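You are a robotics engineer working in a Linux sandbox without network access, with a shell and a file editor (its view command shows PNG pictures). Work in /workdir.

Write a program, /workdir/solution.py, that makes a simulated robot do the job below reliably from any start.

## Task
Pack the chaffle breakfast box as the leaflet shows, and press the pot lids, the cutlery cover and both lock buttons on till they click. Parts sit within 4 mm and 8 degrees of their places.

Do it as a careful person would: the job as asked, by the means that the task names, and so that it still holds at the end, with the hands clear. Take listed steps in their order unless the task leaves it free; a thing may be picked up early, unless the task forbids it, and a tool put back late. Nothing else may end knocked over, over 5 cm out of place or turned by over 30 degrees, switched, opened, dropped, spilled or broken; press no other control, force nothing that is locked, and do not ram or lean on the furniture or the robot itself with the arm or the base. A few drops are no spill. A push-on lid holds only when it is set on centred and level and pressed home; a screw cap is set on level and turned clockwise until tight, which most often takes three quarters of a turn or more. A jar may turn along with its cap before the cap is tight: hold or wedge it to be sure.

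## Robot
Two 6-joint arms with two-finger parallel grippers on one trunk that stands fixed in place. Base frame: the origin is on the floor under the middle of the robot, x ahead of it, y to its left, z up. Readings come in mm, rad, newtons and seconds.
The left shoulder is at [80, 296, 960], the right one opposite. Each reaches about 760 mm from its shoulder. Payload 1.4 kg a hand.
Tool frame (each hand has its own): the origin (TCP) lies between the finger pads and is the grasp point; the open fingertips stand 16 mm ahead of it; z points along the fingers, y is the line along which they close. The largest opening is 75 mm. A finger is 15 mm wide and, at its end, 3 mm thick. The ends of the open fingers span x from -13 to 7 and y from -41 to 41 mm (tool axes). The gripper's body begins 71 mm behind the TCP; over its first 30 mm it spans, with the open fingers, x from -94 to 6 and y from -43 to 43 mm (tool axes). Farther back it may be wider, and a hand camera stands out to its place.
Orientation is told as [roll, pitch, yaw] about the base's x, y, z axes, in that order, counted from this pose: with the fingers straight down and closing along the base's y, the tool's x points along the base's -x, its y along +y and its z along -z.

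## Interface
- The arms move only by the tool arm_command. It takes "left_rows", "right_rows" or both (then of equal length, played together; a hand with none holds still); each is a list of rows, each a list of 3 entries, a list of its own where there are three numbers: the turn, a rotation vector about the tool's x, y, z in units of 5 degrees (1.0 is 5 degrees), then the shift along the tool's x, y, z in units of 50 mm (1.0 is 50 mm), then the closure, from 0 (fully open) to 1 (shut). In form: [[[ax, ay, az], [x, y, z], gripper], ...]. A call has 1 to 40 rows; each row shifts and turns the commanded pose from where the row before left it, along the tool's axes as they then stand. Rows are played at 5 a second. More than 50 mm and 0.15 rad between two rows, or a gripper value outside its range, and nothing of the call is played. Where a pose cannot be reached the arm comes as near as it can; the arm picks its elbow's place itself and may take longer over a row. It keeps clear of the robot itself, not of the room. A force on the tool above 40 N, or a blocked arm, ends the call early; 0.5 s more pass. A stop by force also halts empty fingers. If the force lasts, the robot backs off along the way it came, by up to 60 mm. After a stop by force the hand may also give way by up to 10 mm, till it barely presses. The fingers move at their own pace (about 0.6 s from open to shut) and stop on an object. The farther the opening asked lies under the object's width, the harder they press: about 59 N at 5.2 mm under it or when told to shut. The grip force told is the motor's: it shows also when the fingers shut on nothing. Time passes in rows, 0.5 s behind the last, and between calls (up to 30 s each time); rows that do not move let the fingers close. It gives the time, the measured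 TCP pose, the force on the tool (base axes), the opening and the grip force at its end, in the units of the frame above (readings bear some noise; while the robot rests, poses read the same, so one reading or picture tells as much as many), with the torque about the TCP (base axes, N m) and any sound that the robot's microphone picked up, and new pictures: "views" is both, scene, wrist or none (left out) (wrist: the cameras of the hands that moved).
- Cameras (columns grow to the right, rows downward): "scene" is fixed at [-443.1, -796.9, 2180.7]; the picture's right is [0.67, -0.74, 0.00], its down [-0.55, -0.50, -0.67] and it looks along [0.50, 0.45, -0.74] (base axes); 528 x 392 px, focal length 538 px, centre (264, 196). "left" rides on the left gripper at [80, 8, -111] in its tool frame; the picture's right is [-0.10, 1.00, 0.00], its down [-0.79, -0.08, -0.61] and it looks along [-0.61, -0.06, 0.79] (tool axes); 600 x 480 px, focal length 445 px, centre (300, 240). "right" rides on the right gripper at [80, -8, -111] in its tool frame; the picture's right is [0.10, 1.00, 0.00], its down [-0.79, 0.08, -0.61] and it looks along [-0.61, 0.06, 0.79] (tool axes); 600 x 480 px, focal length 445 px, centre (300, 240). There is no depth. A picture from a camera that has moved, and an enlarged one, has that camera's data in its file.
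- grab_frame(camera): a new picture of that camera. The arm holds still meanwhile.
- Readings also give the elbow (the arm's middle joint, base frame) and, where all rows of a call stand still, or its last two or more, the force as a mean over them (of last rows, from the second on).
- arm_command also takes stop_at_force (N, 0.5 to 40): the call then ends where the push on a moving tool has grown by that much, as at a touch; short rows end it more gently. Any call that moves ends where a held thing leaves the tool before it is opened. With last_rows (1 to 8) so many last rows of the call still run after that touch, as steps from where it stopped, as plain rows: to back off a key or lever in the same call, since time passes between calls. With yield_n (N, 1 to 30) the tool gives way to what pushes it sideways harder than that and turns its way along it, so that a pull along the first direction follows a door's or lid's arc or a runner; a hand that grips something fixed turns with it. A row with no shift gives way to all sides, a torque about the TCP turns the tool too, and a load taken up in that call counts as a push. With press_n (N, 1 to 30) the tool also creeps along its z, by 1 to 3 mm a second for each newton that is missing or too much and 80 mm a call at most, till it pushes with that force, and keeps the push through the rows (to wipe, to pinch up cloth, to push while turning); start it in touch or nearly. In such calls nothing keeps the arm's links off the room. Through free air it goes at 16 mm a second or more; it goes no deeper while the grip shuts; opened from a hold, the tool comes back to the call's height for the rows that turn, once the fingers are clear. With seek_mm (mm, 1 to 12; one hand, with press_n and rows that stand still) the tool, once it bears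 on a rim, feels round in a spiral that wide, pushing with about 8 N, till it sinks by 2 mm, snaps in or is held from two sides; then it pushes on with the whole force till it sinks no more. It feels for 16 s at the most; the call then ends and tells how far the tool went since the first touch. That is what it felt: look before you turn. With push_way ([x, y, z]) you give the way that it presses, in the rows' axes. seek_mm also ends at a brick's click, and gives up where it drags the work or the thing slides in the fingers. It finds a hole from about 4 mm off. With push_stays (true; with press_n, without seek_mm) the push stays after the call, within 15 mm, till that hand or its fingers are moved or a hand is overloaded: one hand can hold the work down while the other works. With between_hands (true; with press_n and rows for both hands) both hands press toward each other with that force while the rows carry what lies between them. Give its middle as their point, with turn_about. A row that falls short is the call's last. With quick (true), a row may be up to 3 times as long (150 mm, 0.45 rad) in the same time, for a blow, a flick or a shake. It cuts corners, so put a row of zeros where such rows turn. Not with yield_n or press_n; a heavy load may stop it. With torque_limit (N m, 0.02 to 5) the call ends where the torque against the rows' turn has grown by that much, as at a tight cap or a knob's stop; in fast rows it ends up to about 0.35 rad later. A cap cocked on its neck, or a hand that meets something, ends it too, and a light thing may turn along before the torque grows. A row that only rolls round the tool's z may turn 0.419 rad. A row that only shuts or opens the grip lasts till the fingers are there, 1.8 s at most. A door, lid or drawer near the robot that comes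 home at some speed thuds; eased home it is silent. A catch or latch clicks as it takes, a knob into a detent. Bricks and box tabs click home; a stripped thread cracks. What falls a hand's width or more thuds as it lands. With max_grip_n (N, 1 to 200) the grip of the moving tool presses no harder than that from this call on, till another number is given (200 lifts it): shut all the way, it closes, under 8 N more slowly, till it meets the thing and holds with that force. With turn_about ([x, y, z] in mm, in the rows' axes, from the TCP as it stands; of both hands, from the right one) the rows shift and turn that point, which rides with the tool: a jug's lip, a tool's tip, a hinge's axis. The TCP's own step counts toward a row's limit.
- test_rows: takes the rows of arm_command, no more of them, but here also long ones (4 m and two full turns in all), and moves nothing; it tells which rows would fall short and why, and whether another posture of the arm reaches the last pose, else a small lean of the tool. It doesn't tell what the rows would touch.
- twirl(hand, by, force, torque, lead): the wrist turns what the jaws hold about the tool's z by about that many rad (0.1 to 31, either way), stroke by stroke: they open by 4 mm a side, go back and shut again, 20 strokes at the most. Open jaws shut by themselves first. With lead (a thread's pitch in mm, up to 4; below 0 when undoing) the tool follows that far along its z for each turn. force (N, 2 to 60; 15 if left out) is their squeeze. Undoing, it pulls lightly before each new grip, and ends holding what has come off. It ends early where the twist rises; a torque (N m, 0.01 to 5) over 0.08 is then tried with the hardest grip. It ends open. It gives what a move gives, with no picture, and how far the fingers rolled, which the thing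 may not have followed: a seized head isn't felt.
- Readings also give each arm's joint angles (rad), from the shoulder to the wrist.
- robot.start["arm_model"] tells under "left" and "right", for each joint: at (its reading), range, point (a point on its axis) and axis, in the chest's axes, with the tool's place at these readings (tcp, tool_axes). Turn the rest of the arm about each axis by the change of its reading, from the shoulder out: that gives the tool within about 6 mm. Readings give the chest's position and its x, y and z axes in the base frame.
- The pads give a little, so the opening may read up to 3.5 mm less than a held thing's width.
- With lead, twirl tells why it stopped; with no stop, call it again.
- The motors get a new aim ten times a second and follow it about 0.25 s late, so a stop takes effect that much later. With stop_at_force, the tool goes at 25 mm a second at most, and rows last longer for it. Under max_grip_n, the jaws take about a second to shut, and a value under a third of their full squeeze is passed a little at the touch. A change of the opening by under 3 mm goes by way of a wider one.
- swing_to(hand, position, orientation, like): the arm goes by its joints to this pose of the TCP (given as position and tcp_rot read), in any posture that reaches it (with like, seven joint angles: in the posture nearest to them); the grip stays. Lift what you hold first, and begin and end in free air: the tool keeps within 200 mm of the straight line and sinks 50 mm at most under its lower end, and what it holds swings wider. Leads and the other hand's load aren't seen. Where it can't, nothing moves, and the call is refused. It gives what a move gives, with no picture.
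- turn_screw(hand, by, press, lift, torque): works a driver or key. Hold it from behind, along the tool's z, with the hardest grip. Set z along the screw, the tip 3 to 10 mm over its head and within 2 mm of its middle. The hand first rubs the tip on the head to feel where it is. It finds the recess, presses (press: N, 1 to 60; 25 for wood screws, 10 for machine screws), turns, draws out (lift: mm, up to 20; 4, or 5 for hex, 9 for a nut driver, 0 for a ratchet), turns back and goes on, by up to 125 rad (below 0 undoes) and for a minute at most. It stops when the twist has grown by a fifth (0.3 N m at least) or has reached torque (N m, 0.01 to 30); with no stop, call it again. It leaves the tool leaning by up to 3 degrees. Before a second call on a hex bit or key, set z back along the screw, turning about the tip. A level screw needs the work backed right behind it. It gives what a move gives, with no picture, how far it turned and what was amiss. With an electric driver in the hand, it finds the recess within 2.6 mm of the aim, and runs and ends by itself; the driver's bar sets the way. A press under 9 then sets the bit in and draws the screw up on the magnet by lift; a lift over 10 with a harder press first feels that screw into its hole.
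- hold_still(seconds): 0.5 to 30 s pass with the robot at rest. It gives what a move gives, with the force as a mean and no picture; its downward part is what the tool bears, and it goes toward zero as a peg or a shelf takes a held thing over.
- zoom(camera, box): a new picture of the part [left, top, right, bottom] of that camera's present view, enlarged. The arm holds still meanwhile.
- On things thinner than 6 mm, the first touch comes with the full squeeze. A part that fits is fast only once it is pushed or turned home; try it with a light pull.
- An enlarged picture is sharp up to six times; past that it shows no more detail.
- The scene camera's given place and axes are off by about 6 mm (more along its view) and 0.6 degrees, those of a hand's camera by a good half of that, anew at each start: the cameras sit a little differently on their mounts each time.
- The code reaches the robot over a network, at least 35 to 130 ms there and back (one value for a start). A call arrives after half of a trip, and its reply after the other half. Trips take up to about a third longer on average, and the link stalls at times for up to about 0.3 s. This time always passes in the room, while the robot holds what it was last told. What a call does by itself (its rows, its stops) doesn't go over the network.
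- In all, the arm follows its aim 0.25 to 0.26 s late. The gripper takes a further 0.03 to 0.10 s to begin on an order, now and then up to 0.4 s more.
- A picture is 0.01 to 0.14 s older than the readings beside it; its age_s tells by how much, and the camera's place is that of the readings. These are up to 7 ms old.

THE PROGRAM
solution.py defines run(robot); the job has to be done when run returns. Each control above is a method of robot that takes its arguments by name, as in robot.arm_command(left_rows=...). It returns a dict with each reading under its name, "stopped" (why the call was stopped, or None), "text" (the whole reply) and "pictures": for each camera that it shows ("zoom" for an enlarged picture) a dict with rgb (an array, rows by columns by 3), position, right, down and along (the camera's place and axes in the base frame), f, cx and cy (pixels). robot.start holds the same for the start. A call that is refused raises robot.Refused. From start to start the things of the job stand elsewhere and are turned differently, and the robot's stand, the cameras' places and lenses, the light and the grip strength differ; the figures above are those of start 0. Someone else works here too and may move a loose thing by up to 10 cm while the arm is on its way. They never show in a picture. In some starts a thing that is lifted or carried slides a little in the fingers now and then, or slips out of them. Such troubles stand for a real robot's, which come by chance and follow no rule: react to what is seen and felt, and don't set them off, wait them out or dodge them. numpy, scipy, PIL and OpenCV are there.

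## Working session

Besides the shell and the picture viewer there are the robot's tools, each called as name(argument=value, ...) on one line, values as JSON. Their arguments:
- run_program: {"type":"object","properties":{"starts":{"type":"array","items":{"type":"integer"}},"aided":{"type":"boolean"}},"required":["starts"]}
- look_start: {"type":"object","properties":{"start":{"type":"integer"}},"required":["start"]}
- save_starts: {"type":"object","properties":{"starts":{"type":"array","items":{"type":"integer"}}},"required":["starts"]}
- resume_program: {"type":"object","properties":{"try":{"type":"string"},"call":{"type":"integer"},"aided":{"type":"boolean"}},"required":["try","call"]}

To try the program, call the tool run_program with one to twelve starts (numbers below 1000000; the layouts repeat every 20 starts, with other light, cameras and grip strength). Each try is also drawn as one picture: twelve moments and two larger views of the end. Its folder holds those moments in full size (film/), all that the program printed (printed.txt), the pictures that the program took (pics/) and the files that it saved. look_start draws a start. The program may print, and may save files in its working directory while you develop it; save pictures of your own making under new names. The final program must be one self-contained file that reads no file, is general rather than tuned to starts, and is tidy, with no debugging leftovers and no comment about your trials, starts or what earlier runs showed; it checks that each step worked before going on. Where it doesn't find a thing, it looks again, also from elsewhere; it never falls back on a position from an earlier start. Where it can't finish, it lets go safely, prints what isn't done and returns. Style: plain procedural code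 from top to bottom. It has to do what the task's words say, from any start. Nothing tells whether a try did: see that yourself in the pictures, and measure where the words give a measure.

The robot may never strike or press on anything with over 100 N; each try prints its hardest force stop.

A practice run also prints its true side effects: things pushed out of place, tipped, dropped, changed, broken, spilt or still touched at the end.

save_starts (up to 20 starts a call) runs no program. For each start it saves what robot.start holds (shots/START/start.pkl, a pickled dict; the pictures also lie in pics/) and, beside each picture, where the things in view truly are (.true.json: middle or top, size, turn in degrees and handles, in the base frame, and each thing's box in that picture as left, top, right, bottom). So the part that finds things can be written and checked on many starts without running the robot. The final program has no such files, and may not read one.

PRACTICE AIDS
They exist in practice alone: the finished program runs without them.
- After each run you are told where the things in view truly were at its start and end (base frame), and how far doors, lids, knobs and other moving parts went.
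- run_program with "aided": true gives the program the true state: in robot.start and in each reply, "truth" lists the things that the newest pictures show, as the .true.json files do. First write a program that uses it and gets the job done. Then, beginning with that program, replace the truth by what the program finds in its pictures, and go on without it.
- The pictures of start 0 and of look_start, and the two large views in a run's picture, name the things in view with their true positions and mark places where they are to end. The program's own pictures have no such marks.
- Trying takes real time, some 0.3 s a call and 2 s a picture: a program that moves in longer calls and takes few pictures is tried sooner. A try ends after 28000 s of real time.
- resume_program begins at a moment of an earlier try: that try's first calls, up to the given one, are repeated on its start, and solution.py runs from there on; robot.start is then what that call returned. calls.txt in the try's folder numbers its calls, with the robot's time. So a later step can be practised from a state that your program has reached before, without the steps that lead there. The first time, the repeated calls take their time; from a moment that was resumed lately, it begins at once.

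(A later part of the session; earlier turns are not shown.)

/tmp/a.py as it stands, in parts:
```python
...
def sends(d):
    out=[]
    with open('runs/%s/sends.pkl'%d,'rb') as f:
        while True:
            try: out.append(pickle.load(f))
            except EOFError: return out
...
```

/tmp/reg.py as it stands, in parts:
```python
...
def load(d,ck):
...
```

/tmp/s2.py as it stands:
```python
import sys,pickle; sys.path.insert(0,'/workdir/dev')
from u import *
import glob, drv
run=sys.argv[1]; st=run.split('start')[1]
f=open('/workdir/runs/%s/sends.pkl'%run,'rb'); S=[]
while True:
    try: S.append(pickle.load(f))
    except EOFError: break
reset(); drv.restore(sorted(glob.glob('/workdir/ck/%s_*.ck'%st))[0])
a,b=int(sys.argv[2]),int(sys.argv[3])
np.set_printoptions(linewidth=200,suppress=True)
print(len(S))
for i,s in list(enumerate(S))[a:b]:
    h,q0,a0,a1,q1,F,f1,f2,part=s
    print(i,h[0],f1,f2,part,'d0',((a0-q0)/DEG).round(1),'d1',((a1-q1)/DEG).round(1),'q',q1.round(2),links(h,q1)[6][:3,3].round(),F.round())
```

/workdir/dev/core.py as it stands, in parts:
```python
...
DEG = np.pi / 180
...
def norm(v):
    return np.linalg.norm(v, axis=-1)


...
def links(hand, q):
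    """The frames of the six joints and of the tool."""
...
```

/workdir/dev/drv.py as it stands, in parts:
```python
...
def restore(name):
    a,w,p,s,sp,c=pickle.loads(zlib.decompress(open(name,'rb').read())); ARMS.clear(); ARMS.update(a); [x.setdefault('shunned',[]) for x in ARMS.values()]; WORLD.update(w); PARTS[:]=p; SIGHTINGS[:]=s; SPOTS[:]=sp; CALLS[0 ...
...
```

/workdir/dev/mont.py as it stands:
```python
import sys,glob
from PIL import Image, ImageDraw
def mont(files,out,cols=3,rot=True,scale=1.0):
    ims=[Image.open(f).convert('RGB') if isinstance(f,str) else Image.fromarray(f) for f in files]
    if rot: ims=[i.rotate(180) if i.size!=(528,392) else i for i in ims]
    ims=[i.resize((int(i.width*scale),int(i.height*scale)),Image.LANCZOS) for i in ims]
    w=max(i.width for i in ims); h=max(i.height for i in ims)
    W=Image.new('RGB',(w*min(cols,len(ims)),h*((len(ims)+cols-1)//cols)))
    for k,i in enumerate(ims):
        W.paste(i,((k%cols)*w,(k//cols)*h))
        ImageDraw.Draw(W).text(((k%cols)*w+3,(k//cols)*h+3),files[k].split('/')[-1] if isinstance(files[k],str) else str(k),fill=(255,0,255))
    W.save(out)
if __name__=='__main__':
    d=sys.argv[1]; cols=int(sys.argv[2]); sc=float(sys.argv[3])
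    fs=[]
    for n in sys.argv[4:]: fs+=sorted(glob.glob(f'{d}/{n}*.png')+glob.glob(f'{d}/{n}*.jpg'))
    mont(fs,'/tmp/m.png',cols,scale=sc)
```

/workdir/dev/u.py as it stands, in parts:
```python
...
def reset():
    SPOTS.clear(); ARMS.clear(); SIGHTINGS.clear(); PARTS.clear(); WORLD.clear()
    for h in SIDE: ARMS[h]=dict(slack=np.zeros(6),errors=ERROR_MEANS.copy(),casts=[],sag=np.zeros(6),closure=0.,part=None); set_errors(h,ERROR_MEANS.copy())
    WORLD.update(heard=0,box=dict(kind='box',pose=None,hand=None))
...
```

```bash
cd /workdir; python3 /tmp/s2.py 033_start65 0 2000 > /tmp/o.txt; grep -n "grab\|last_look\|look_ahead" /tmp/o.txt | tail -5; awk '$1>=268 && $1<=330' /tmp/o.txt | cut -c1-210
```

```text
743:741 r grip grab None d0 [ 0.1  0.2 -1.5  1.3 -0.3 -0.1] d1 [ 0.1  0.1 -1.4  1.2 -0.2 -0.1] q [0.47 0.54 1.56 0.96 1.57 1.93] [419. -68. 878.] [ 0. -0. -2.]
749:747 r grip grab None d0 [ 0.2 -0.2 -0.4  0.5 -0.1  0.2] d1 [ 0.2 -0.2 -0.4  0.7 -0.   0.2] q [-0.66  0.58  2.02  0.49  1.57  0.68] [ 328. -476.  761.] [-0.  0.  0.]
768:766 r grip grab None d0 [-0.1 -0.4 -1.   1.3 -0.2 -0.1] d1 [ 0.1 -0.3 -0.8  0.7 -0.1  0.1] q [ 0.66  0.63  1.39  1.07  1.51 -1.04] [398. -70. 879.] [-5. -4. -1.]
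770:768 r travel grab None d0 [ 0.3  0.4 -0.2  0.2  0.1  0.2] d1 [ 0.2 -0.5 -0.1  0.1 -0.   0.4] q [-0.21  0.67  1.66  0.77  1.6  -1.8 ] [ 457. -437.  806.] [ 7. -2. -2.]
776:774 r grip grab None d0 [ 0.4  0.1 -0.5  0.5  0.2  0.3] d1 [ 0.3  0.1 -0.5  0.5  0.2  0.3] q [-0.21  0.76  1.72  0.62  1.6  -1.79] [ 456. -435.  761.] [ 0. -0.  1.]
268 l slide g None d0 [-0.3  0.5 -0.2  0.1  0.1  0.2] d1 [-0.2  1.1 -2.1  1.   0.3  0. ] q [-0.13  1.24  0.67  0.67  1.46 -0.76] [684. 393. 799.] [-3.  0. -0.]
269 l slide g None d0 [-0.2  1.1 -2.1  1.   0.3  0. ] d1 [-0.1  1.  -0.9  0.7  0.4  0.1] q [-0.13  1.24  0.64  0.69  1.46 -0.76] [689. 393. 808.] [-4. -1.  0.]
270 l slide g None d0 [-0.1  1.  -0.9  0.7  0.4  0.1] d1 [-0.2  0.2 -0.1  0.   0.1 -0. ] q [-0.13  1.26  0.64  0.7   1.46 -0.76] [684. 393. 798.] [12.  2. -1.]
271 l slide g None d0 [-0.2  0.2 -0.1  0.   0.1 -0. ] d1 [-0.2  0.1  0.9 -0.6 -0.2 -0.2] q [-0.13  1.26  0.65  0.66  1.46 -0.76] [689. 393. 795.] [-2. -0.  0.]
272 l slide g None d0 [-0.2  0.1  0.9 -0.6 -0.2 -0.2] d1 [-0.1 -0.2  0.9 -0.6 -0.3 -0.2] q [-0.13  1.28  0.66  0.63  1.46 -0.76] [688. 393. 780.] [11.  2. -0.]
273 l slide g None d0 [-0.1 -0.2  0.9 -0.6 -0.3 -0.2] d1 [-0.2 -0.4  1.  -0.9 -0.2 -0.1] q [-0.12  1.27  0.66  0.64  1.46 -0.76] [689. 392. 786.] [ 9.  2. -1.]
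274 l slide g None d0 [-0.2 -0.4  1.  -0.9 -0.2 -0.1] d1 [ 0.1 -0.6  0.8 -0.8 -0.1 -0.1] q [-0.13  1.28  0.67  0.63  1.46 -0.76] [687. 394. 781.] [-5. -1. -0.]
275 l slide g None d0 [ 0.1 -0.6  0.8 -0.8 -0.1 -0.1] d1 [-0.2 -0.2 -0.1 -0.3 -0.1 -0.1] q [-0.12  1.27  0.69  0.62  1.46 -0.76] [686. 392. 782.] [-11.  -1.   1.]
276 l grip grab None d0 [-0.2 -0.2 -0.1 -0.3 -0.1 -0.1] d1 [-0.1 -0.1  0.5 -0.2 -0.1 -0.1] q [-0.13  1.26  0.68  0.62  1.46 -0.76] [690. 393. 787.] [8. 3. 2.]
277 l slide g sausage d0 [-0.1 -0.1  0.5 -0.2 -0.1 -0.1] d1 [-0.1  1.9 -1.   0.1 -0.1 -0.2] q [-0.13  1.2   0.58  0.77  1.46 -0.76] [690. 394. 850.] [-3. -0.  0.]
278 r travel travel None d0 [-0.2 -0.2 -0.6  0.7 -0.1 -0.3] d1 [ 0.1  0.2 -0.7  0.4  0.4  0.6] q [-0.53  0.1   1.82  1.09  1.55 -0.  ] [ 299. -443.  952.] [-2.  2. -2.]
279 l travel set_down sausage d0 [-0.1  1.1 -0.  -0.3 -0.1 -0.2] d1 [ 0.  -0.5  0.8 -1.1  0.  -0. ] q [ 0.95  0.74  1.37  0.44  1.51 -0.59] [ 396. -132.  856.] [-0. -0. -0.]
280 r travel look_from None d0 [ 0.   0.3 -0.7  0.4  0.2  0.4] d1 [ 0.1  0.2 -0.2 -0.1 -0.3  0.2] q [-0.08 -0.43  2.31  0.93  1.19  0.26] [ 253. -246.  957.] [ 0. -0.  1.]
281 l slide g sausage d0 [ 0.  -0.5  0.8 -1.2  0.  -0. ] d1 [-0.1 -1.1  1.2 -1.4 -0.2  0.1] q [ 0.96  0.74  1.39  0.42  1.54 -0.56] [ 394. -129.  852.] [ 2. -2. -1.]
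282 l slide g sausage d0 [-0.1 -1.1  1.2 -1.4 -0.2  0.1] d1 [ 0.1 -1.   0.6 -0.7 -0.3 -0.1] q [ 0.95  0.73  1.41  0.4   1.53 -0.56] [ 395. -128.  853.] [-3.  5. -0.]
283 l slide g sausage d0 [ 0.1 -1.   0.6 -0.7 -0.3 -0.1] d1 [-0.1  0.1  1.  -1.3 -0.1 -0.1] q [ 0.95  0.81  1.48  0.25  1.53 -0.56] [ 395. -130.  802.] [-0.  1.  0.]
284 l slide g sausage d0 [-0.1  0.1  1.  -1.3 -0.1 -0.1] d1 [-0.  -0.1  0.5 -0.9 -0.1 -0. ] q [ 0.96  0.81  1.49  0.24  1.53 -0.56] [ 394. -129.  800.] [ 1. -1. -0.]
285 l slide g sausage d0 [-0.  -0.1  0.5 -0.9 -0.1 -0. ] d1 [ 0.3  0.   0.4 -0.6 -0.  -0.1] q [ 0.95  0.81  1.48  0.24  1.52 -0.56] [ 396. -130.  803.] [ 2. -4. -1.]
286 l slide g sausage d0 [ 0.3  0.   0.4 -0.6 -0.  -0.1] d1 [ 0.1  0.1 -0.1 -0.1  0.2 -0.1] q [ 0.95  0.81  1.5   0.22  1.53 -0.56] [ 394. -128.  798.] [-4.  5.  1.]
287 l slide g sausage d0 [ 0.1  0.1 -0.1 -0.1  0.2 -0.1] d1 [ 0.   0.1  0.3 -0.5  0.2 -0. ] q [ 0.95  0.81  1.48  0.25  1.53 -0.56] [ 395. -131.  803.] [-2.  4. -1.]
288 l slide g sausage d0 [ 0.   0.1  0.3 -0.5  0.2 -0. ] d1 [ 0.1  0.2  0.5 -0.4  0.1 -0.1] q [ 0.96  0.81  1.49  0.23  1.53 -0.56] [ 395. -131.  802.] [ 2. -2. -1.]
289 l slide g sausage d0 [ 0.1  0.2  0.5 -0.4  0.1 -0.1] d1 [ 0.1 -0.2  0.7 -0.9  0.1  0. ] q [ 0.96  0.82  1.47  0.25  1.53 -0.56] [ 393. -130.  800.] [-4.  6.  0.]
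290 l slide g sausage d0 [ 0.1 -0.2  0.7 -0.9  0.1  0. ] d1 [ 0.   0.2  0.6 -1.  -0.  -0.1] q [ 0.96  0.82  1.5   0.22  1.53 -0.56] [ 393. -129.  794.] [ 0. -1.  1.]
291 l slide g sausage d0 [ 0.   0.2  0.6 -1.  -0.  -0.1] d1 [ 0.   0.3  0.1 -0.4 -0.2 -0. ] q [ 0.96  0.83  1.5   0.2   1.53 -0.56] [ 395. -131.  793.] [0. 0. 0.]
292 l grip let_go sausage d0 [ 0.   0.3  0.1 -0.4 -0.2 -0. ] d1 [-0.   0.3  0.2 -0.5 -0.2 -0. ] q [ 0.96  0.83  1.5   0.2   1.53 -0.56] [ 394. -131.  793.] [-1.  1.  1.]
293 l slide g None d0 [-0.   0.3  0.2 -0.5 -0.2 -0. ] d1 [ 0.  -0.4  0.2 -0.3  0.1 -0. ] q [ 0.96  0.74  1.44  0.34  1.53 -0.56] [ 394. -132.  843.] [ 2. -1. -2.]
294 r travel look_from None d0 [ 0.1  0.3 -0.3 -0.1 -0.3  0.1] d1 [ 0.1  0.1 -0.6  0.3 -0.   0.1] q [ 0.13 -0.59  2.29  1.    1.18  0.93] [ 228. -182. 1002.] [-1. -0. -1.]
295 l grip grab None d0 [ 0.1 -0.5  0.2 -0.2  0.1 -0. ] d1 [ 0.1 -0.5  0.3 -0.4 -0.   0. ] q [ 0.96  0.74  1.44  0.35  1.53 -0.56] [ 395. -131.  843.] [ 0.  1. -0.]
296 l travel look_from None d0 [ 0.1 -0.5  0.3 -0.4 -0.   0. ] d1 [-0.3  0.9 -1.   0.6  0.3  0.3] q [0.01 1.08 0.75 1.15 2.04 1.38] [604. 335. 840.] [-4.  0. -1.]
297 l travel grab None d0 [-0.3  0.9 -1.   0.6  0.3  0.3] d1 [-0.4  2.8 -1.5  3.5  0.3  0.5] q [0.   1.21 0.49 1.21 2.15 1.46] [635. 355. 853.] [-10.   0.   2.]
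298 l slide g None d0 [-0.4  2.8 -1.5  3.5  0.3  0.5] d1 [-0.6  0.7 -0.7  1.  -0.2 -0.1] q [0.   1.24 0.54 1.22 2.16 1.47] [621. 356. 821.] [10. -2.  0.]
299 l slide g None d0 [-0.   0.2  1.3  0.1  0.1 -0. ] d1 [-0.1  0.8 -5.6  5.4 -0.1 -0.1] q [-0.    1.25  0.55  1.17  2.15  1.46] [626. 357. 811.] [-37.   3.  -5.]
300 l grip grab None d0 [-0.1  0.8 -5.6  5.4 -0.1 -0.1] d1 [-0.2  1.1 -5.6  6.1 -0.1 -0.1] q [0.   1.25 0.55 1.16 2.15 1.46] [630. 356. 814.] [ 3.  0. -0.]
301 l travel look_from None d0 [-0.2  1.1 -5.6  6.1 -0.1 -0.1] d1 [-0.3  1.4 -5.2  6.3 -0.2 -0.3] q [-0.08  1.1   0.72  1.14  1.35 -1.86] [631. 351. 840.] [4. 1. 1.]
302 l travel look_from None d0 [-0.3  1.4 -5.2  6.3 -0.2 -0.3] d1 [-0.3  2.8 -9.3  7.6  0.1 -0.2] q [-0.32  0.66  1.03  1.21  1.29 -1.54] [533. 451. 962.] [ 1.  0. -1.]
303 l travel look_from None d0 [-0.3  2.8 -9.3  7.6  0.1 -0.2] d1 [  0.2   4.9 -11.6   8.7   0.5   0.3] q [-0.09  0.7   0.91  1.13  1.66 -1.1 ] [571. 400. 988.] [-3.  0. -1.]
304 l travel look_from None d0 [  0.2   4.9 -11.6   8.7   0.5   0.3] d1 [-0.2  1.9 -6.9  6.3 -0.1  0.4] q [-0.14  0.43  1.29  1.15  1.42 -0.84] [481. 368. 981.] [2. 1. 0.]
305 l travel look_from None d0 [-0.2  1.9 -6.9  6.3 -0.1  0.4] d1 [ 0.1  1.6 -6.   6.2  0.   0.1] q [-0.01  0.44  1.4   1.14  1.6  -0.31] [449. 322. 947.] [-4. -1. -1.]
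306 l travel look_from None d0 [ 0.1  1.6 -6.   6.2  0.   0.1] d1 [-0.3  2.2 -6.7  7.   0.1  0.1] q [-0.29  0.68  1.14  1.22  1.55 -0.02] [468. 418. 917.] [-2. -1.  0.]
307 l grip grab None d0 [-0.3  2.2 -6.7  7.   0.1  0.1] d1 [-0.4  1.9 -6.1  6.4 -0.  -0.1] q [-0.29  0.69  1.13  1.23  1.55 -0.02] [468. 417. 918.] [-2. -1. -1.]
308 l travel look_from None d0 [-0.4  1.9 -6.1  6.4 -0.  -0.1] d1 [ 0.2  0.2 -2.6  4.8  0.5  0.3] q [-0.01  0.85  1.21  0.78  1.95  1.12] [586. 331. 836.] [-0.  0.  1.]
309 l travel grab None d0 [ 0.2  0.2 -2.6  4.8  0.5  0.3] d1 [-0.1  0.2 -3.1  4.9  0.   0.2] q [-0.01  0.85  1.19  0.78  2.01  1.14] [588. 343. 840.] [-7. -0. -0.]
310 l slide g None d0 [-0.1  0.2 -3.1  4.9  0.   0.2] d1 [-0.3  0.2 -1.   3.6  0.1  0.3] q [-0.01  0.89  1.22  0.72  2.01  1.14] [592. 344. 820.] [ 2. -1.  6.]
311 l slide g None d0 [-0.3  0.2 -1.   3.6  0.1  0.3] d1 [-0.4 -0.  -2.1  5.2  0.1  0.3] q [-0.02  0.88  1.22  0.72  2.01  1.14] [591. 344. 821.] [-3. -1.  2.]
312 l slide g None d0 [-0.4 -0.  -2.1  5.2  0.1  0.3] d1 [-0.4  0.2 -2.3  4.8  0.  -0.1] q [-0.02  0.88  1.21  0.73  2.01  1.15] [591. 344. 821.] [-1.  0.  1.]
313 l slide g None d0 [-0.4  0.2 -2.3  4.8  0.  -0.1] d1 [-0.4  1.  -1.1  3.2 -0.   0.1] q [-0.02  0.89  1.21  0.73  2.01  1.14] [592. 345. 819.] [-4. -1.  5.]
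314 l slide g None d0 [-0.4  1.  -1.1  3.2 -0.   0.1] d1 [-0.4  1.3 -1.1  3.7 -0.3  0.2] q [-0.02  0.89  1.22  0.71  2.01  1.14] [594. 346. 820.] [ 2. -2.  7.]
315 l slide g None d0 [-0.4  1.3 -1.1  3.7 -0.3  0.2] d1 [-0.2 -0.2 -3.8  5.5 -0.   0.1] q [-0.02  0.85  1.18  0.8   2.01  1.14] [588. 347. 844.] [ 7. -1. -1.]
316 l travel look_from None d0 [-0.2 -0.2 -3.8  5.5 -0.   0.1] d1 [-0.2  1.8 -6.9  6.8 -0.7  0.4] q [0.28 0.41 1.37 0.96 1.84 1.57] [522. 171. 980.] [ 1. -1. -0.]
317 l travel look_from None d0 [-0.2  1.8 -6.9  6.8 -0.7  0.4] d1 [-0.6  2.8 -8.4  7.3 -0.8 -0.1] q [0.14 0.4  1.27 1.3  1.61 1.63] [ 475.  205. 1001.] [ 2. -1.  0.]
318 l travel look_from None d0 [-0.6  2.8 -8.4  7.3 -0.8 -0.1] d1 [-0.5  0.2 -4.6  5.6 -0.2 -0.6] q [0.07 0.05 1.9  0.83 1.8  0.26] [396. 304. 948.] [ 1. -1.  1.]
319 l grip grab None d0 [-0.5  0.2 -4.6  5.6 -0.2 -0.6] d1 [-0.6  0.6 -5.   5.9 -0.3 -0.6] q [0.07 0.05 1.91 0.82 1.8  0.26] [396. 304. 948.] [ 1. -0.  1.]
320 l travel look_from None d0 [-0.6  0.6 -5.   5.9 -0.3 -0.6] d1 [-0.1 -0.1 -2.6  5.2 -0.2  0.2] q [0.18 0.79 1.4  0.64 2.38 1.3 ] [574. 304. 840.] [ 4. -2.  1.]
321 l slide g None d0 [-0.1 -0.1 -2.6  5.2 -0.2  0.2] d1 [-0.  -0.7 -1.7  4.4 -0.1 -0.3] q [0.17 0.85 1.41 0.56 2.38 1.29] [580. 306. 812.] [-5.  1. -0.]
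322 l slide g None d0 [-0.  -0.7 -1.7  4.4 -0.1 -0.3] d1 [-0.2 -1.5 -2.1  5.  -0.6 -0. ] q [0.18 0.85 1.41 0.58 2.39 1.28] [577. 305. 815.] [-6.  3. -0.]
323 l slide g None d0 [-0.2 -1.5 -2.1  5.  -0.6 -0. ] d1 [-0.1 -1.7 -1.3  4.2 -0.8  0.3] q [0.17 0.84 1.39 0.59 2.39 1.28] [581. 305. 821.] [-6.  2.  1.]
324 l slide g None d0 [-0.1 -1.7 -1.3  4.2 -0.8  0.3] d1 [ 0.  -0.3 -0.1  4.7 -1.5  0.4] q [0.17 0.85 1.39 0.55 2.4  1.28] [587. 307. 820.] [ 2. -1.  3.]
325 l slide g None d0 [ 0.  -0.3 -0.1  4.7 -1.5  0.4] d1 [-0.3 -0.2 -0.1  5.2 -2.1  0.3] q [0.17 0.85 1.4  0.53 2.41 1.28] [590. 307. 820.] [-0. -0.  5.]
326 l slide g None d0 [-0.3 -0.2 -0.1  5.2 -2.1  0.3] d1 [-0.1 -0.9 -3.2  5.7 -0.5  0.3] q [0.17 0.79 1.39 0.64 2.38 1.28] [578. 305. 845.] [ 1.  0. -0.]
327 l travel look_from None d0 [-0.1 -0.9 -3.2  5.7 -0.5  0.3] d1 [-0.4  2.  -7.9  7.1 -1.1 -0. ] q [0.31 0.55 1.18 0.95 1.92 1.94] [581. 159. 991.] [-0.  0. -0.]
328 l travel look_from None d0 [-0.4  2.  -7.9  7.1 -1.1 -0. ] d1 [-0.3  2.3 -8.   7.1 -0.8 -0.4] q [0.35 0.18 1.52 1.19 1.84 1.77] [ 433.  170. 1011.] [-4.  3. -4.]
329 l travel look_from None d0 [-0.3  2.3 -8.   7.1 -0.8 -0.4] d1 [-0.6  1.5 -6.5  6.2 -0.5 -0.5] q [0.19 0.14 1.65 1.1  1.84 0.39] [396. 266. 985.] [ 2. -1.  1.]
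330 l grip grab None d0 [-0.6  1.5 -6.5  6.2 -0.5 -0.5] d1 [-0.6  1.5 -6.5  6.2 -0.6 -0.6] q [0.19 0.14 1.65 1.1  1.85 0.39] [396. 266. 985.] [1. 0. 0.]
```

```bash
cd /workdir; cat src/d_space.py | sed -n 95,218p; cat > /tmp/s3.py <<'E'
import sys,pickle; sys.path.insert(0,'/workdir/dev')
from u import *
import glob, drv
np.set_printoptions(linewidth=200,suppress=True)
allv=[]
for d in sorted(glob.glob('/workdir/runs/03[03]_start*')):
    st=d.split('start')[1]
    f=open(d+'/sends.pkl','rb'); S=[]
    while True:
        try: S.append(pickle.load(f))
        except EOFError: break
    reset(); drv.restore(sorted(glob.glob('/workdir/ck/%s_*.ck'%st))[0])
    big=[]; 
    for i,(h,q0,a0,a1,q1,F,f1,f2,part) in enumerate(S):
        e=(links(h,a1)[6]-links(h,q1)[6])[:3,3]
        if f1=='travel':
            allv.append(norm(e))
            if norm(e)>17: big.append((i,h[0],round(norm(e))))
        if norm(F)>28 and f1!='press': print('   F',d[-8:],i,h,f1,f2,part,F.round(),q1.round(2),e.round())
    print(d[-11:],len(S),big[:12],len(big))
print(np.percentile(allv,[50,90,95,98,99]))
E
python3 /tmp/s3.py
```

```text
ARM_BALLS = np.array([(1, 0, 0, z, 48) for z in (0, 90, 180, 264)] + [(2, x, 0, 57, 52) for x in (60, 120, 185, 252)]
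                     + [(3, 60, 0, -72, 44), (4, 0, 0, 0, 42),
                        (6, -44, 0, -125, 36), (6, -44, 30, -78, 52), (6, -44, -30, -78, 52),
                        (6, -22, 25, -30, 36), (6, -22, -25, -30, 36), (6, 0, 25, 0, 22), (6, 0, -25, 0, 22),
                        (6, 86, 0, -120, 26), (6, 35, 0, -120, 26)], float)


def balls(hand, q):
    F = links(hand, q)
    return np.stack([apply(F[int(b[0])], [b[1:4]])[..., 0, :] for b in ARM_BALLS], -2)


def body_gap(hand, q):
    """How far the hand is from where it would meet its own upper arm, the arms' plate or the trunk."""
    centres = balls(hand, q)[..., 9:, :]
    along = apply(inverse(links(hand, q)[1]), centres)
    gaps = [norm(along - np.clip(along, 0, [0, 0, 264])) - 50,
            norm(np.maximum(centres[..., ::2] - [150, 890], 0)) - 8,
            norm(np.maximum(abs(centres[..., :2]) - [90, 130], 0))]
    return (np.min(gaps, 0) - ARM_BALLS[9:, 4]).min(-1)


def carried(hand):
    """The corners of the part in the hand, in the tool frame."""
    part = ARMS[hand]['part']
    return apply(part['grasp'], KINDS[part['kind']]['cloud']) if part else np.zeros((0, 3))


def arm_gap(hand, q, other_q=None):
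    """The distance between the arms, with what they hold, for each set of joint angles."""
    clouds = []
    for h, angles in ((hand, q), (OTHER[hand], true_joints(OTHER[hand]) if other_q is None else other_q)):
        load = carried(h)
        load = load[::len(load) // 24 + 1]
        clouds.append((np.concatenate([balls(h, angles), apply(links(h, angles)[6], load)], -2),
                       np.r_[ARM_BALLS[:, 4], np.full(len(load), 15.)]))
    (a, ra), (b, rb) = clouds
    return (norm(a[..., :, None, :] - b[..., None, :, :]) - ra[:, None] - rb).min((-1, -2))


def headroom(hand, q, maps):
    """How far the arm and its load stay above the things on the table."""
    cloud = np.vstack([BODY_CLOUD, fingers(ARMS[hand]['opening']), carried(hand)])
    wrist = balls(hand, q)[:, 6:10] - [0, 0, 40]
    return np.minimum(above(links(hand, q)[6], cloud, maps[-1]), (wrist[..., 2] - maps[-1][cells(wrist)]).min(1))


def raised(hand, q, height):
    """Joint angles with the tool lifted, and drawn back where it would be out of reach."""
    tool = links(hand, q)[6]
    inward = unit(shoulder(hand)[:2] - tool[:2, 3])
    for back in (0, 10, 25, 50, 90):
        new = solve_joints(hand, shift(*(inward * back), height) @ tool)
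        new[3] = min(new[3], HIGH[3] - 0.02 + ARMS[hand]['errors'][9])
        if joint_room(hand, new) > 0:
            return new
    return q


def home(hand):
    s = SIDE[hand]
    return solve_joints(hand, shift(290, 440 * s, 950) @ about(2, 0.55 * s) @ about(1, np.pi - 0.1))


def route(hand, goal, maps):
    """A way for the joints that passes over everything, or None. An open pot is kept level."""
    start, part = true_joints(hand), ARMS[hand]['part']
    full = bool(part) and KINDS[part['kind']].get('full', False)

    def gaps(q):
        lean = np.arccos(np.clip((links(hand, q)[6] @ part['grasp'])[:, 2, 2], -1, 1)).max() / DEG if full else 0
        return np.array([headroom(hand, q, maps).min(), arm_gap(hand, q).min(), body_gap(hand, q).min(), 12 - lean])
    least = np.minimum([10, 25, 0, 0], gaps(np.array([start, goal])) - [1, 4, 1, 3])
    ways = [[start, goal]]
    for height in (25, 55, 90, 140):
        a, b = raised(hand, start, height), raised(hand, goal, height)
        ways += [[start, b, goal], [start, a, goal], [start, a, b, goal]]
    a, b = solve_joints(hand, links(hand, np.array([start, goal]))[6] @ shift(z=-70))
    ways += [way for way in ([start, b, goal], [start, a, goal], [start, a, b, goal]) if joint_room(hand, np.array(way[1:-1])).min() > 0]
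    back = start + (home(hand) - start) * [1, 0, 0, 0, 0, 0]
    ways += [[start, via, raised(hand, goal, 70), goal] for via in (back, (start + home(hand)) / 2)]
    ways += [[start, raised(hand, start, 70), home(hand), raised(hand, goal, 70), goal]]
    for direct, way in itertools.product((True, False) if full else (False, True), ways):
        if direct:
            tools = links(hand, way)[6]
            way = np.vstack([start] + [straight(hand, a, b)[1:] for a, b in zip(tools, tools[1:])])
            if joint_room(hand, way[1:]).min() < -0.01 or abs(np.diff(way, axis=0)).max() > 1:
                continue
        if (gaps(in_rows(hand, way, 0.3)) >= least).all():
            return list(way)
    return None


def stand_aside(hand):
    """Takes a hand out of the middle; what it holds keeps its lean."""
    maps, goal = relief(), home(hand)
    if ARMS[hand]['part']:
        tools = about(2, SIDE[hand] * (true_joints(hand)[0] - goal[0]) + RANDOM.normal(size=300) * 0.3) @ tool_pose(hand)
        tools[:, :3, 3] = RANDOM.uniform([300, 380, 850], [450, 520, 980], (300, 3)) * [1, SIDE[hand], 1]
        q = solve_joints(hand, tools)
        q = q[joint_room(hand, q) > 0.05]
        q = q[(headroom(hand, q, maps) > 20) & (body_gap(hand, q) > 5)]
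        goal = min(q, key=lambda angles: norm(angles - goal), default=true_joints(hand))
    travel(hand, goal, maps)


def travel(hand, goal, maps=None, rest=0):
    """Brings an arm to true joint angles through free air; the other arm makes way if need be.

    An arm that is or was nearly stretched takes longer to come to rest.
    """
    maps, other, loaded = maps or relief(), OTHER[hand], bool(ARMS[hand]['part'])
    may_yield = norm(true_joints(other) - home(other)) > 0.1 and norm(goal - home(hand)) > 0 and not ARMS[other]['part']
    way = None if may_yield and arm_gap(hand, goal) < 30 else route(hand, goal, maps)
    if way is None and may_yield:
        travel(other, home(other), maps)
        way = route(hand, goal, maps)
    if way is None:
        raise Setback(f'no free way for the {hand} arm')
    stretched = min(q[2] for q in way) < 0.95
    way = np.clip([ARMS[hand]['aim']] + [read_joints(hand, q) + ARMS[hand]['sag'] for q in way[1:]], LOW - [0, 0, 0.06, 0, 0, 0], HIGH)
    send(hand, in_rows(hand, way, 0.7 if loaded or stretched else 1., loaded or stretched), rest * (7 if stretched else 1))
030_start30 697 [] 0
030_start34 761 [(462, 'l', 21)] 1
030_start35 580 [] 0
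030_start53 907 [] 0
030_start57 632 [] 0
030_start72 138 [] 0
030_start79 856 [] 0
030_start86 708 [] 0
033_start40 758 [] 0
033_start42 793 [] 0
033_start44 752 [(241, 'l', 37)] 1
033_start47 968 [] 0
033_start51 636 [] 0
033_start63 720 [] 0
   F _start65 299 left slide g None [-37.   3.  -5.] [-0.    1.25  0.55  1.17  2.15  1.46] [-3.  1. 17.]
033_start65 791 [(297, 'l', 26), (302, 'l', 19), (304, 'l', 18), (317, 'l', 18), (318, 'l', 19), (327, 'l', 18), (328, 'l', 21), (329, 'l', 21), (332, 'l', 18), (343, 'l', 23), (358, 'l', 23), (359, 'l', 25)] 38
033_start92 690 [] 0
[ 2.75  5.14  6.41 10.58 19.01]
```

```bash
cd /workdir; python3 /tmp/s2.py 033_start44 230 262 | cut -c1-200; cat > /tmp/s4.py <<'E'
import sys,pickle; sys.path.insert(0,'/workdir/dev')
from u import *
import glob, drv
np.set_printoptions(linewidth=200,suppress=True)
allv=[]
for d in sorted(glob.glob('/workdir/runs/03[03]_start*')):
    st=d.split('start')[1]
    f=open(d+'/sends.pkl','rb'); S=[]
    while True:
        try: S.append(pickle.load(f))
        except EOFError: break
    reset(); drv.restore(sorted(glob.glob('/workdir/ck/%s_*.ck'%st))[0])
    big=[]; 
    for i,(h,q0,a0,a1,q1,F,f1,f2,part) in enumerate(S):
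        e=abs(a1-q1).max()/DEG
        if f1=='travel':
            if st!='65': allv.append(e)
            if e>2.8: big.append((i,h[0],f2,round(e,1),q1[2].round(2),part))
    print(d[-11:],len(S),big[:8],len(big))
print(np.percentile(allv,[50,90,95,98,99]))
E
python3 /tmp/s4.py | sed 's/np.float64//g'
```

```text
752
230 l travel look_from None d0 [-0.  -0.4 -0.2  0.1 -0.2 -0.1] d1 [-0.1  0.7 -0.3  0.2  0.1  0.4] q [-0.1   1.32  0.56  0.17  1.59  0.81] [791. 344. 880.] [-4. -0. -0.]
231 l travel grab None d0 [-0.1  0.7 -0.3  0.2  0.1  0.4] d1 [ 0.2 -0.1 -0.3 -0.2  0.2 -0.4] q [-0.04  1.34  0.63  0.03  1.82  0.62] [794. 348. 853.] [ 3.  1. -1.]
232 l slide g None d0 [ 0.2 -0.1 -0.3 -0.2  0.2 -0.4] d1 [ 0.3  0.3  0.8 -0.3  0.2 -0.2] q [-0.04  1.36  0.62  0.01  1.83  0.61] [797. 345. 852.] [10.  1. -2.]
233 l slide g None d0 [ 0.3  0.3  0.8 -0.3  0.2 -0.2] d1 [ 0.3 -0.1  0.  -0.1  0.1 -0.1] q [-0.04  1.36  0.64  0.01  1.83  0.62] [794. 345. 843.] [ 5.  1. -1.]
234 l slide g None d0 [ 0.3 -0.1  0.  -0.1  0.1 -0.1] d1 [ 0.2 -0.3  1.3 -0.6 -0.1 -0.1] q [-0.04  1.36  0.6   0.02  1.83  0.62] [798. 345. 858.] [-11.  -1.   3.]
235 l slide g None d0 [ 0.2 -0.3  1.3 -0.6 -0.1 -0.1] d1 [ 0.2 -0.9  1.  -0.3 -0.1 -0.1] q [-0.04  1.35  0.62  0.03  1.83  0.61] [794. 344. 850.] [ 3.  0. -2.]
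236 l travel look_from None d0 [ 0.2 -0.9  1.  -0.3 -0.1 -0.1] d1 [ 0.1 -0.3 -0.1  0.2 -0.3  0.1] q [-0.03  0.75  1.04  0.9   1.44  1.23] [607. 252. 949.] [-1.  0. -2.]
237 l travel look_from None d0 [ 0.1 -0.3 -0.1  0.2 -0.3  0.1] d1 [-0.2  0.2 -0.1  0.1  0.   0. ] q [-0.04  0.72  0.9   1.11  1.58  0.81] [573. 288. 975.] [ 0. -1. -0.]
238 l travel look_from None d0 [-0.2  0.2 -0.1  0.1  0.   0. ] d1 [-0.2 -0.1  0.9 -0.8  0.3 -0.2] q [-0.17  0.86  0.8   0.82  1.86 -1.29] [634. 484. 992.] [-3. -1. -1.]
239 l grip grab None d0 [-0.2 -0.1  0.9 -0.8  0.3 -0.2] d1 [-0.1 -0.1  0.8 -0.5  0.2 -0.1] q [-0.17  0.86  0.8   0.82  1.86 -1.29] [635. 485. 993.] [-0. -0. -0.]
240 l travel look_from None d0 [-0.1 -0.1  0.8 -0.5  0.2 -0.1] d1 [ 0.2  1.5 -1.9  1.2 -0.3  0.3] q [-0.04  1.33  0.5   0.23  1.71  0.13] [781. 346. 869.] [2. 0. 1.]
241 l travel grab None d0 [ 0.2  1.5 -1.9  1.2 -0.3  0.3] d1 [ 0.2 -1.2 -2.2 -0.9  0.2  0.1] q [-0.01  1.44  0.48  0.15  1.81  0.13] [783. 343. 820.] [-20.  -0.   1.]
242 l slide g None d0 [ 0.2 -1.2 -2.2 -0.9  0.2  0.1] d1 [ 0.1  0.  -1.9 -1.   0.2  0.2] q [-0.01  1.46  0.49  0.09  1.82  0.13] [787. 342. 814.] [-24.  -0.   1.]
243 l slide g None d0 [ 0.  -1.7  1.5 -0.5  0.   0. ] d1 [-0.1 -0.6 -0.3 -0.2 -0.  -0.1] q [-0.01  1.4   0.48  0.23  1.82  0.13] [777. 342. 838.] [ 8.  0. -2.]
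244 l grip draw_near None d0 [-0.1 -0.6 -0.3 -0.2 -0.  -0.1] d1 [-0.   0.2 -1.   0.6  0.1 -0. ] q [-0.01  1.38  0.49  0.22  1.82  0.13] [779. 343. 845.] [13.  1. -1.]
245 l travel look_from None d0 [-0.   0.2 -1.   0.6  0.1 -0. ] d1 [-0.2  1.1 -0.8  0.4 -0.4 -0.3] q [-0.12  1.37  0.71 -0.22  1.13 -1.61] [818. 357. 883.] [ 1. -1.  1.]
246 l travel draw_near None d0 [-0.2  1.1 -0.8  0.4 -0.4 -0.3] d1 [-0.   0.5  0.1 -0.2  0.   0. ] q [-0.12  1.42  0.73 -0.31  1.11 -1.59] [816. 354. 860.] [-12.  -2.   4.]
247 l slide g None d0 [-0.   0.5  0.1 -0.2  0.   0. ] d1 [-0.1  0.7 -0.8 -0.  -0.   0.3] q [-0.12  1.5   0.69 -0.35  1.11 -1.59] [815. 354. 830.] [-0.  0. -0.]
248 l slide g None d0 [-0.1  0.7 -0.8 -0.  -0.   0.3] d1 [-0.   0.6  0.5  3.1  0.   0.3] q [-0.12  1.51  0.74 -0.48  1.11 -1.59] [813. 354. 825.] [4. 0. 1.]
249 l slide g None d0 [-0.   0.6  0.5  3.1  0.   0.3] d1 [-0.4  0.2  0.9  2.   0.1  0.4] q [-0.19  1.31  1.18 -0.69  1.03 -1.63] [766. 387. 826.] [10.  1. -2.]
250 l slide g None d0 [-0.4  0.2  0.9  2.   0.1  0.4] d1 [ 0.3 -0.5  0.1  0.1  0.1  0.2] q [-0.19  1.26  1.19 -0.59  1.05 -1.61] [765. 389. 829.] [ 8.  1. -3.]
251 l slide g None d0 [ 0.3 -0.5  0.1  0.1  0.1  0.2] d1 [-0.1 -0.9  0.5  0.5 -0.  -0. ] q [-0.19  1.12  1.22 -0.48  1.05 -1.61] [765. 389. 885.] [ 2.  1. -2.]
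252 l travel look_from None d0 [-0.1 -0.9  0.5  0.5 -0.  -0. ] d1 [-0.2 -0.9  0.6  0.5 -0.2  0.3] q [-0.28  0.33  1.66  0.25  1.68 -1.25] [ 554.  500. 1012.] [2. 0. 1.]
253 l travel look_from None d0 [-0.2 -0.9  0.6  0.5 -0.2  0.3] d1 [ 0.   0.   0.3 -0.  -0.4 -0.4] q [-0.21  0.63  1.17  0.63  1.55 -1.48] [622. 461. 996.] [-9. -1. -3.]
254 l travel look_from None d0 [ 0.   0.   0.3 -0.  -0.4 -0.4] d1 [-0.   0.1  0.1 -0.2  0.3  0. ] q [ 0.03  0.64  1.01  0.91  1.93 -0.82] [ 586.  372. 1015.] [-1.  0. -1.]
255 l travel look_from None d0 [-0.   0.1  0.1 -0.2  0.3  0. ] d1 [ 0.1  0.7 -0.7  0.4  0.3  0.2] q [ 0.04  0.87  0.87  0.75  2.23 -0.47] [627. 391. 974.] [-3.  1. -1.]
256 l travel look_from None d0 [ 0.1  0.7 -0.7  0.4  0.3  0.2] d1 [-0.2  0.  -1.   0.9 -0.3  0.2] q [ 0.04  0.65  1.13  0.94  2.15 -0.14] [544. 377. 974.] [ 3. -1.  0.]
257 l grip grab None d0 [-0.2  0.  -1.   0.9 -0.3  0.2] d1 [-0.2  0.1 -0.9  0.5 -0.2 -0.2] q [ 0.04  0.65  1.12  0.95  2.15 -0.13] [543. 377. 974.] [ 2.  0. -1.]
258 l travel look_from None d0 [-0.2  0.1 -0.9  0.5 -0.2 -0.2] d1 [-0.2  0.3 -1.5  0.7 -0.1  0. ] q [-0.05  1.28  0.58  0.37  1.87  0.46] [751. 367. 854.] [ 5.  0. -0.]
259 l travel grab None d0 [-0.2  0.3 -1.5  0.7 -0.1  0. ] d1 [-0.1  0.3 -0.5 -0.1  0.2 -0.4] q [-0.05  1.31  0.66  0.04  1.93  0.43] [781. 380. 857.] [-2. -0. -1.]
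260 l slide g None d0 [-0.1  0.3 -0.5 -0.1  0.2 -0.4] d1 [-0.1  0.9 -1.   0.8  0.2 -0.2] q [-0.06  1.34  0.69 -0.02  1.93  0.42] [782. 382. 840.] [12. -0. -2.]
261 l slide g None d0 [-0.1  0.9 -1.   0.8  0.2 -0.2] d1 [-0.1  0.8 -0.6 -0.1  0.  -0.1] q [-0.06  1.37  0.66 -0.03  1.93  0.42] [783. 381. 827.] [ 4.  0. -0.]
030_start30 697 [] 0
030_start34 761 [(471, 'l', 'grab', (3.8), (0.74), None)] 1
030_start35 580 [] 0
030_start53 907 [(738, 'l', 'set_down', (3.5), (0.89), 'pot lid')] 1
030_start57 632 [] 0
030_start72 138 [(128, 'l', 'grab', (3.5), (0.38), None)] 1
030_start79 856 [] 0
030_start86 708 [] 0
033_start40 758 [(290, 'l', 'look_from', (5.2), (0.58), None), (429, 'l', 'look_from', (3.0), (0.87), None)] 2
033_start42 793 [(151, 'l', 'look_from', (6.3), (0.38), None)] 1
033_start44 752 [] 0
033_start47 968 [] 0
033_start51 636 [] 0
033_start63 720 [] 0
033_start65 791 [(297, 'l', 'grab', (3.5), (0.49), None), (301, 'l', 'look_from', (6.3), (0.72), None), (302, 'l', 'look_from', (9.3), (1.03), None), (303, 'l', 'look_from', (11.6), (0.91), None), (304, 'l', 'look_from', (6.9), (1.29), None), (305, 'l', 'look_from', (6.2), (1.4), None), (306, 'l', 'look_from', (7.0), (1.14), None), (308, 'l', 'look_from', (4.8), (1.21), None)] 50
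033_start92 690 [(556, 'l', 'look_from', (2.9), (0.87), None), (651, 'l', 'look_from', (4.1), (0.57), None)] 2
[0.61 1.22 1.49 1.89 2.23]
```

```bash
cd /workdir; ls runs/033_start65 runs/033_start44; cat runs/033_start65/printed.txt | tail -5; cat > /tmp/s5.py <<'E'
import sys,pickle,glob,numpy as np
V=[]
for d in sorted(glob.glob('/workdir/runs/0[23][0-9]_start*')):
    if d.split('/')[-1]<'028': continue
    try: f=open(d+'/sends.pkl','rb')
    except: continue
    while True:
        try: h,q0,a0,a1,q1,F,f1,f2,part=pickle.load(f)
        except EOFError: break
        if f1 in('slide','travel'): V.append((q1[2],np.linalg.norm(F),f1=='slide'))
V=np.array(V)
for a,b in zip([.3,.45,.5,.55,.6,.65,.7,.8,.9,1.1],[.45,.5,.55,.6,.65,.7,.8,.9,1.1,3]):
    s=V[(V[:,0]>=a)&(V[:,0]<b)]; print(a,b,len(s),int(s[:,2].sum()),np.percentile(s[:,1],[50,90,100]).round())
E
python3 /tmp/s5.py; grep -h "passed its limit" runs/02[5-9]*/log.txt runs/03*/log.txt | grep TEXT | wc -l;  grep -l "passed its limit" runs/0[23]*/log.txt
```

```text
runs/033_start44:
calls.txt
dbg
film
film.png
log.txt
pics
printed.txt
sends.pkl
solution.py
views.pkl

runs/033_start65:
calls.txt
dbg
film
film.png
log.txt
pics
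printed.txt
sends.pkl
solution.py
views.pkl
ended, setbacks 8 failed [(5, 'the fingers met something beside the ice pack')]
0.3 0.45 8 3 [ 5. 14. 21.]
0.45 0.5 29 20 [ 8. 11. 24.]
0.5 0.55 53 38 [ 5. 10. 12.]
0.55 0.6 87 65 [ 6. 13. 37.]
0.6 0.65 98 75 [ 4. 12. 14.]
0.65 0.7 105 72 [ 4. 12. 15.]
0.7 0.8 461 268 [ 3. 11. 14.]
0.8 0.9 1261 928 [ 3. 10. 14.]
0.9 1.1 2140 1638 [ 3.  9. 13.]
1.1 3 7927 5124 [ 2.  6. 21.]
2
runs/033_start44/log.txt
runs/033_start65/log.txt
```

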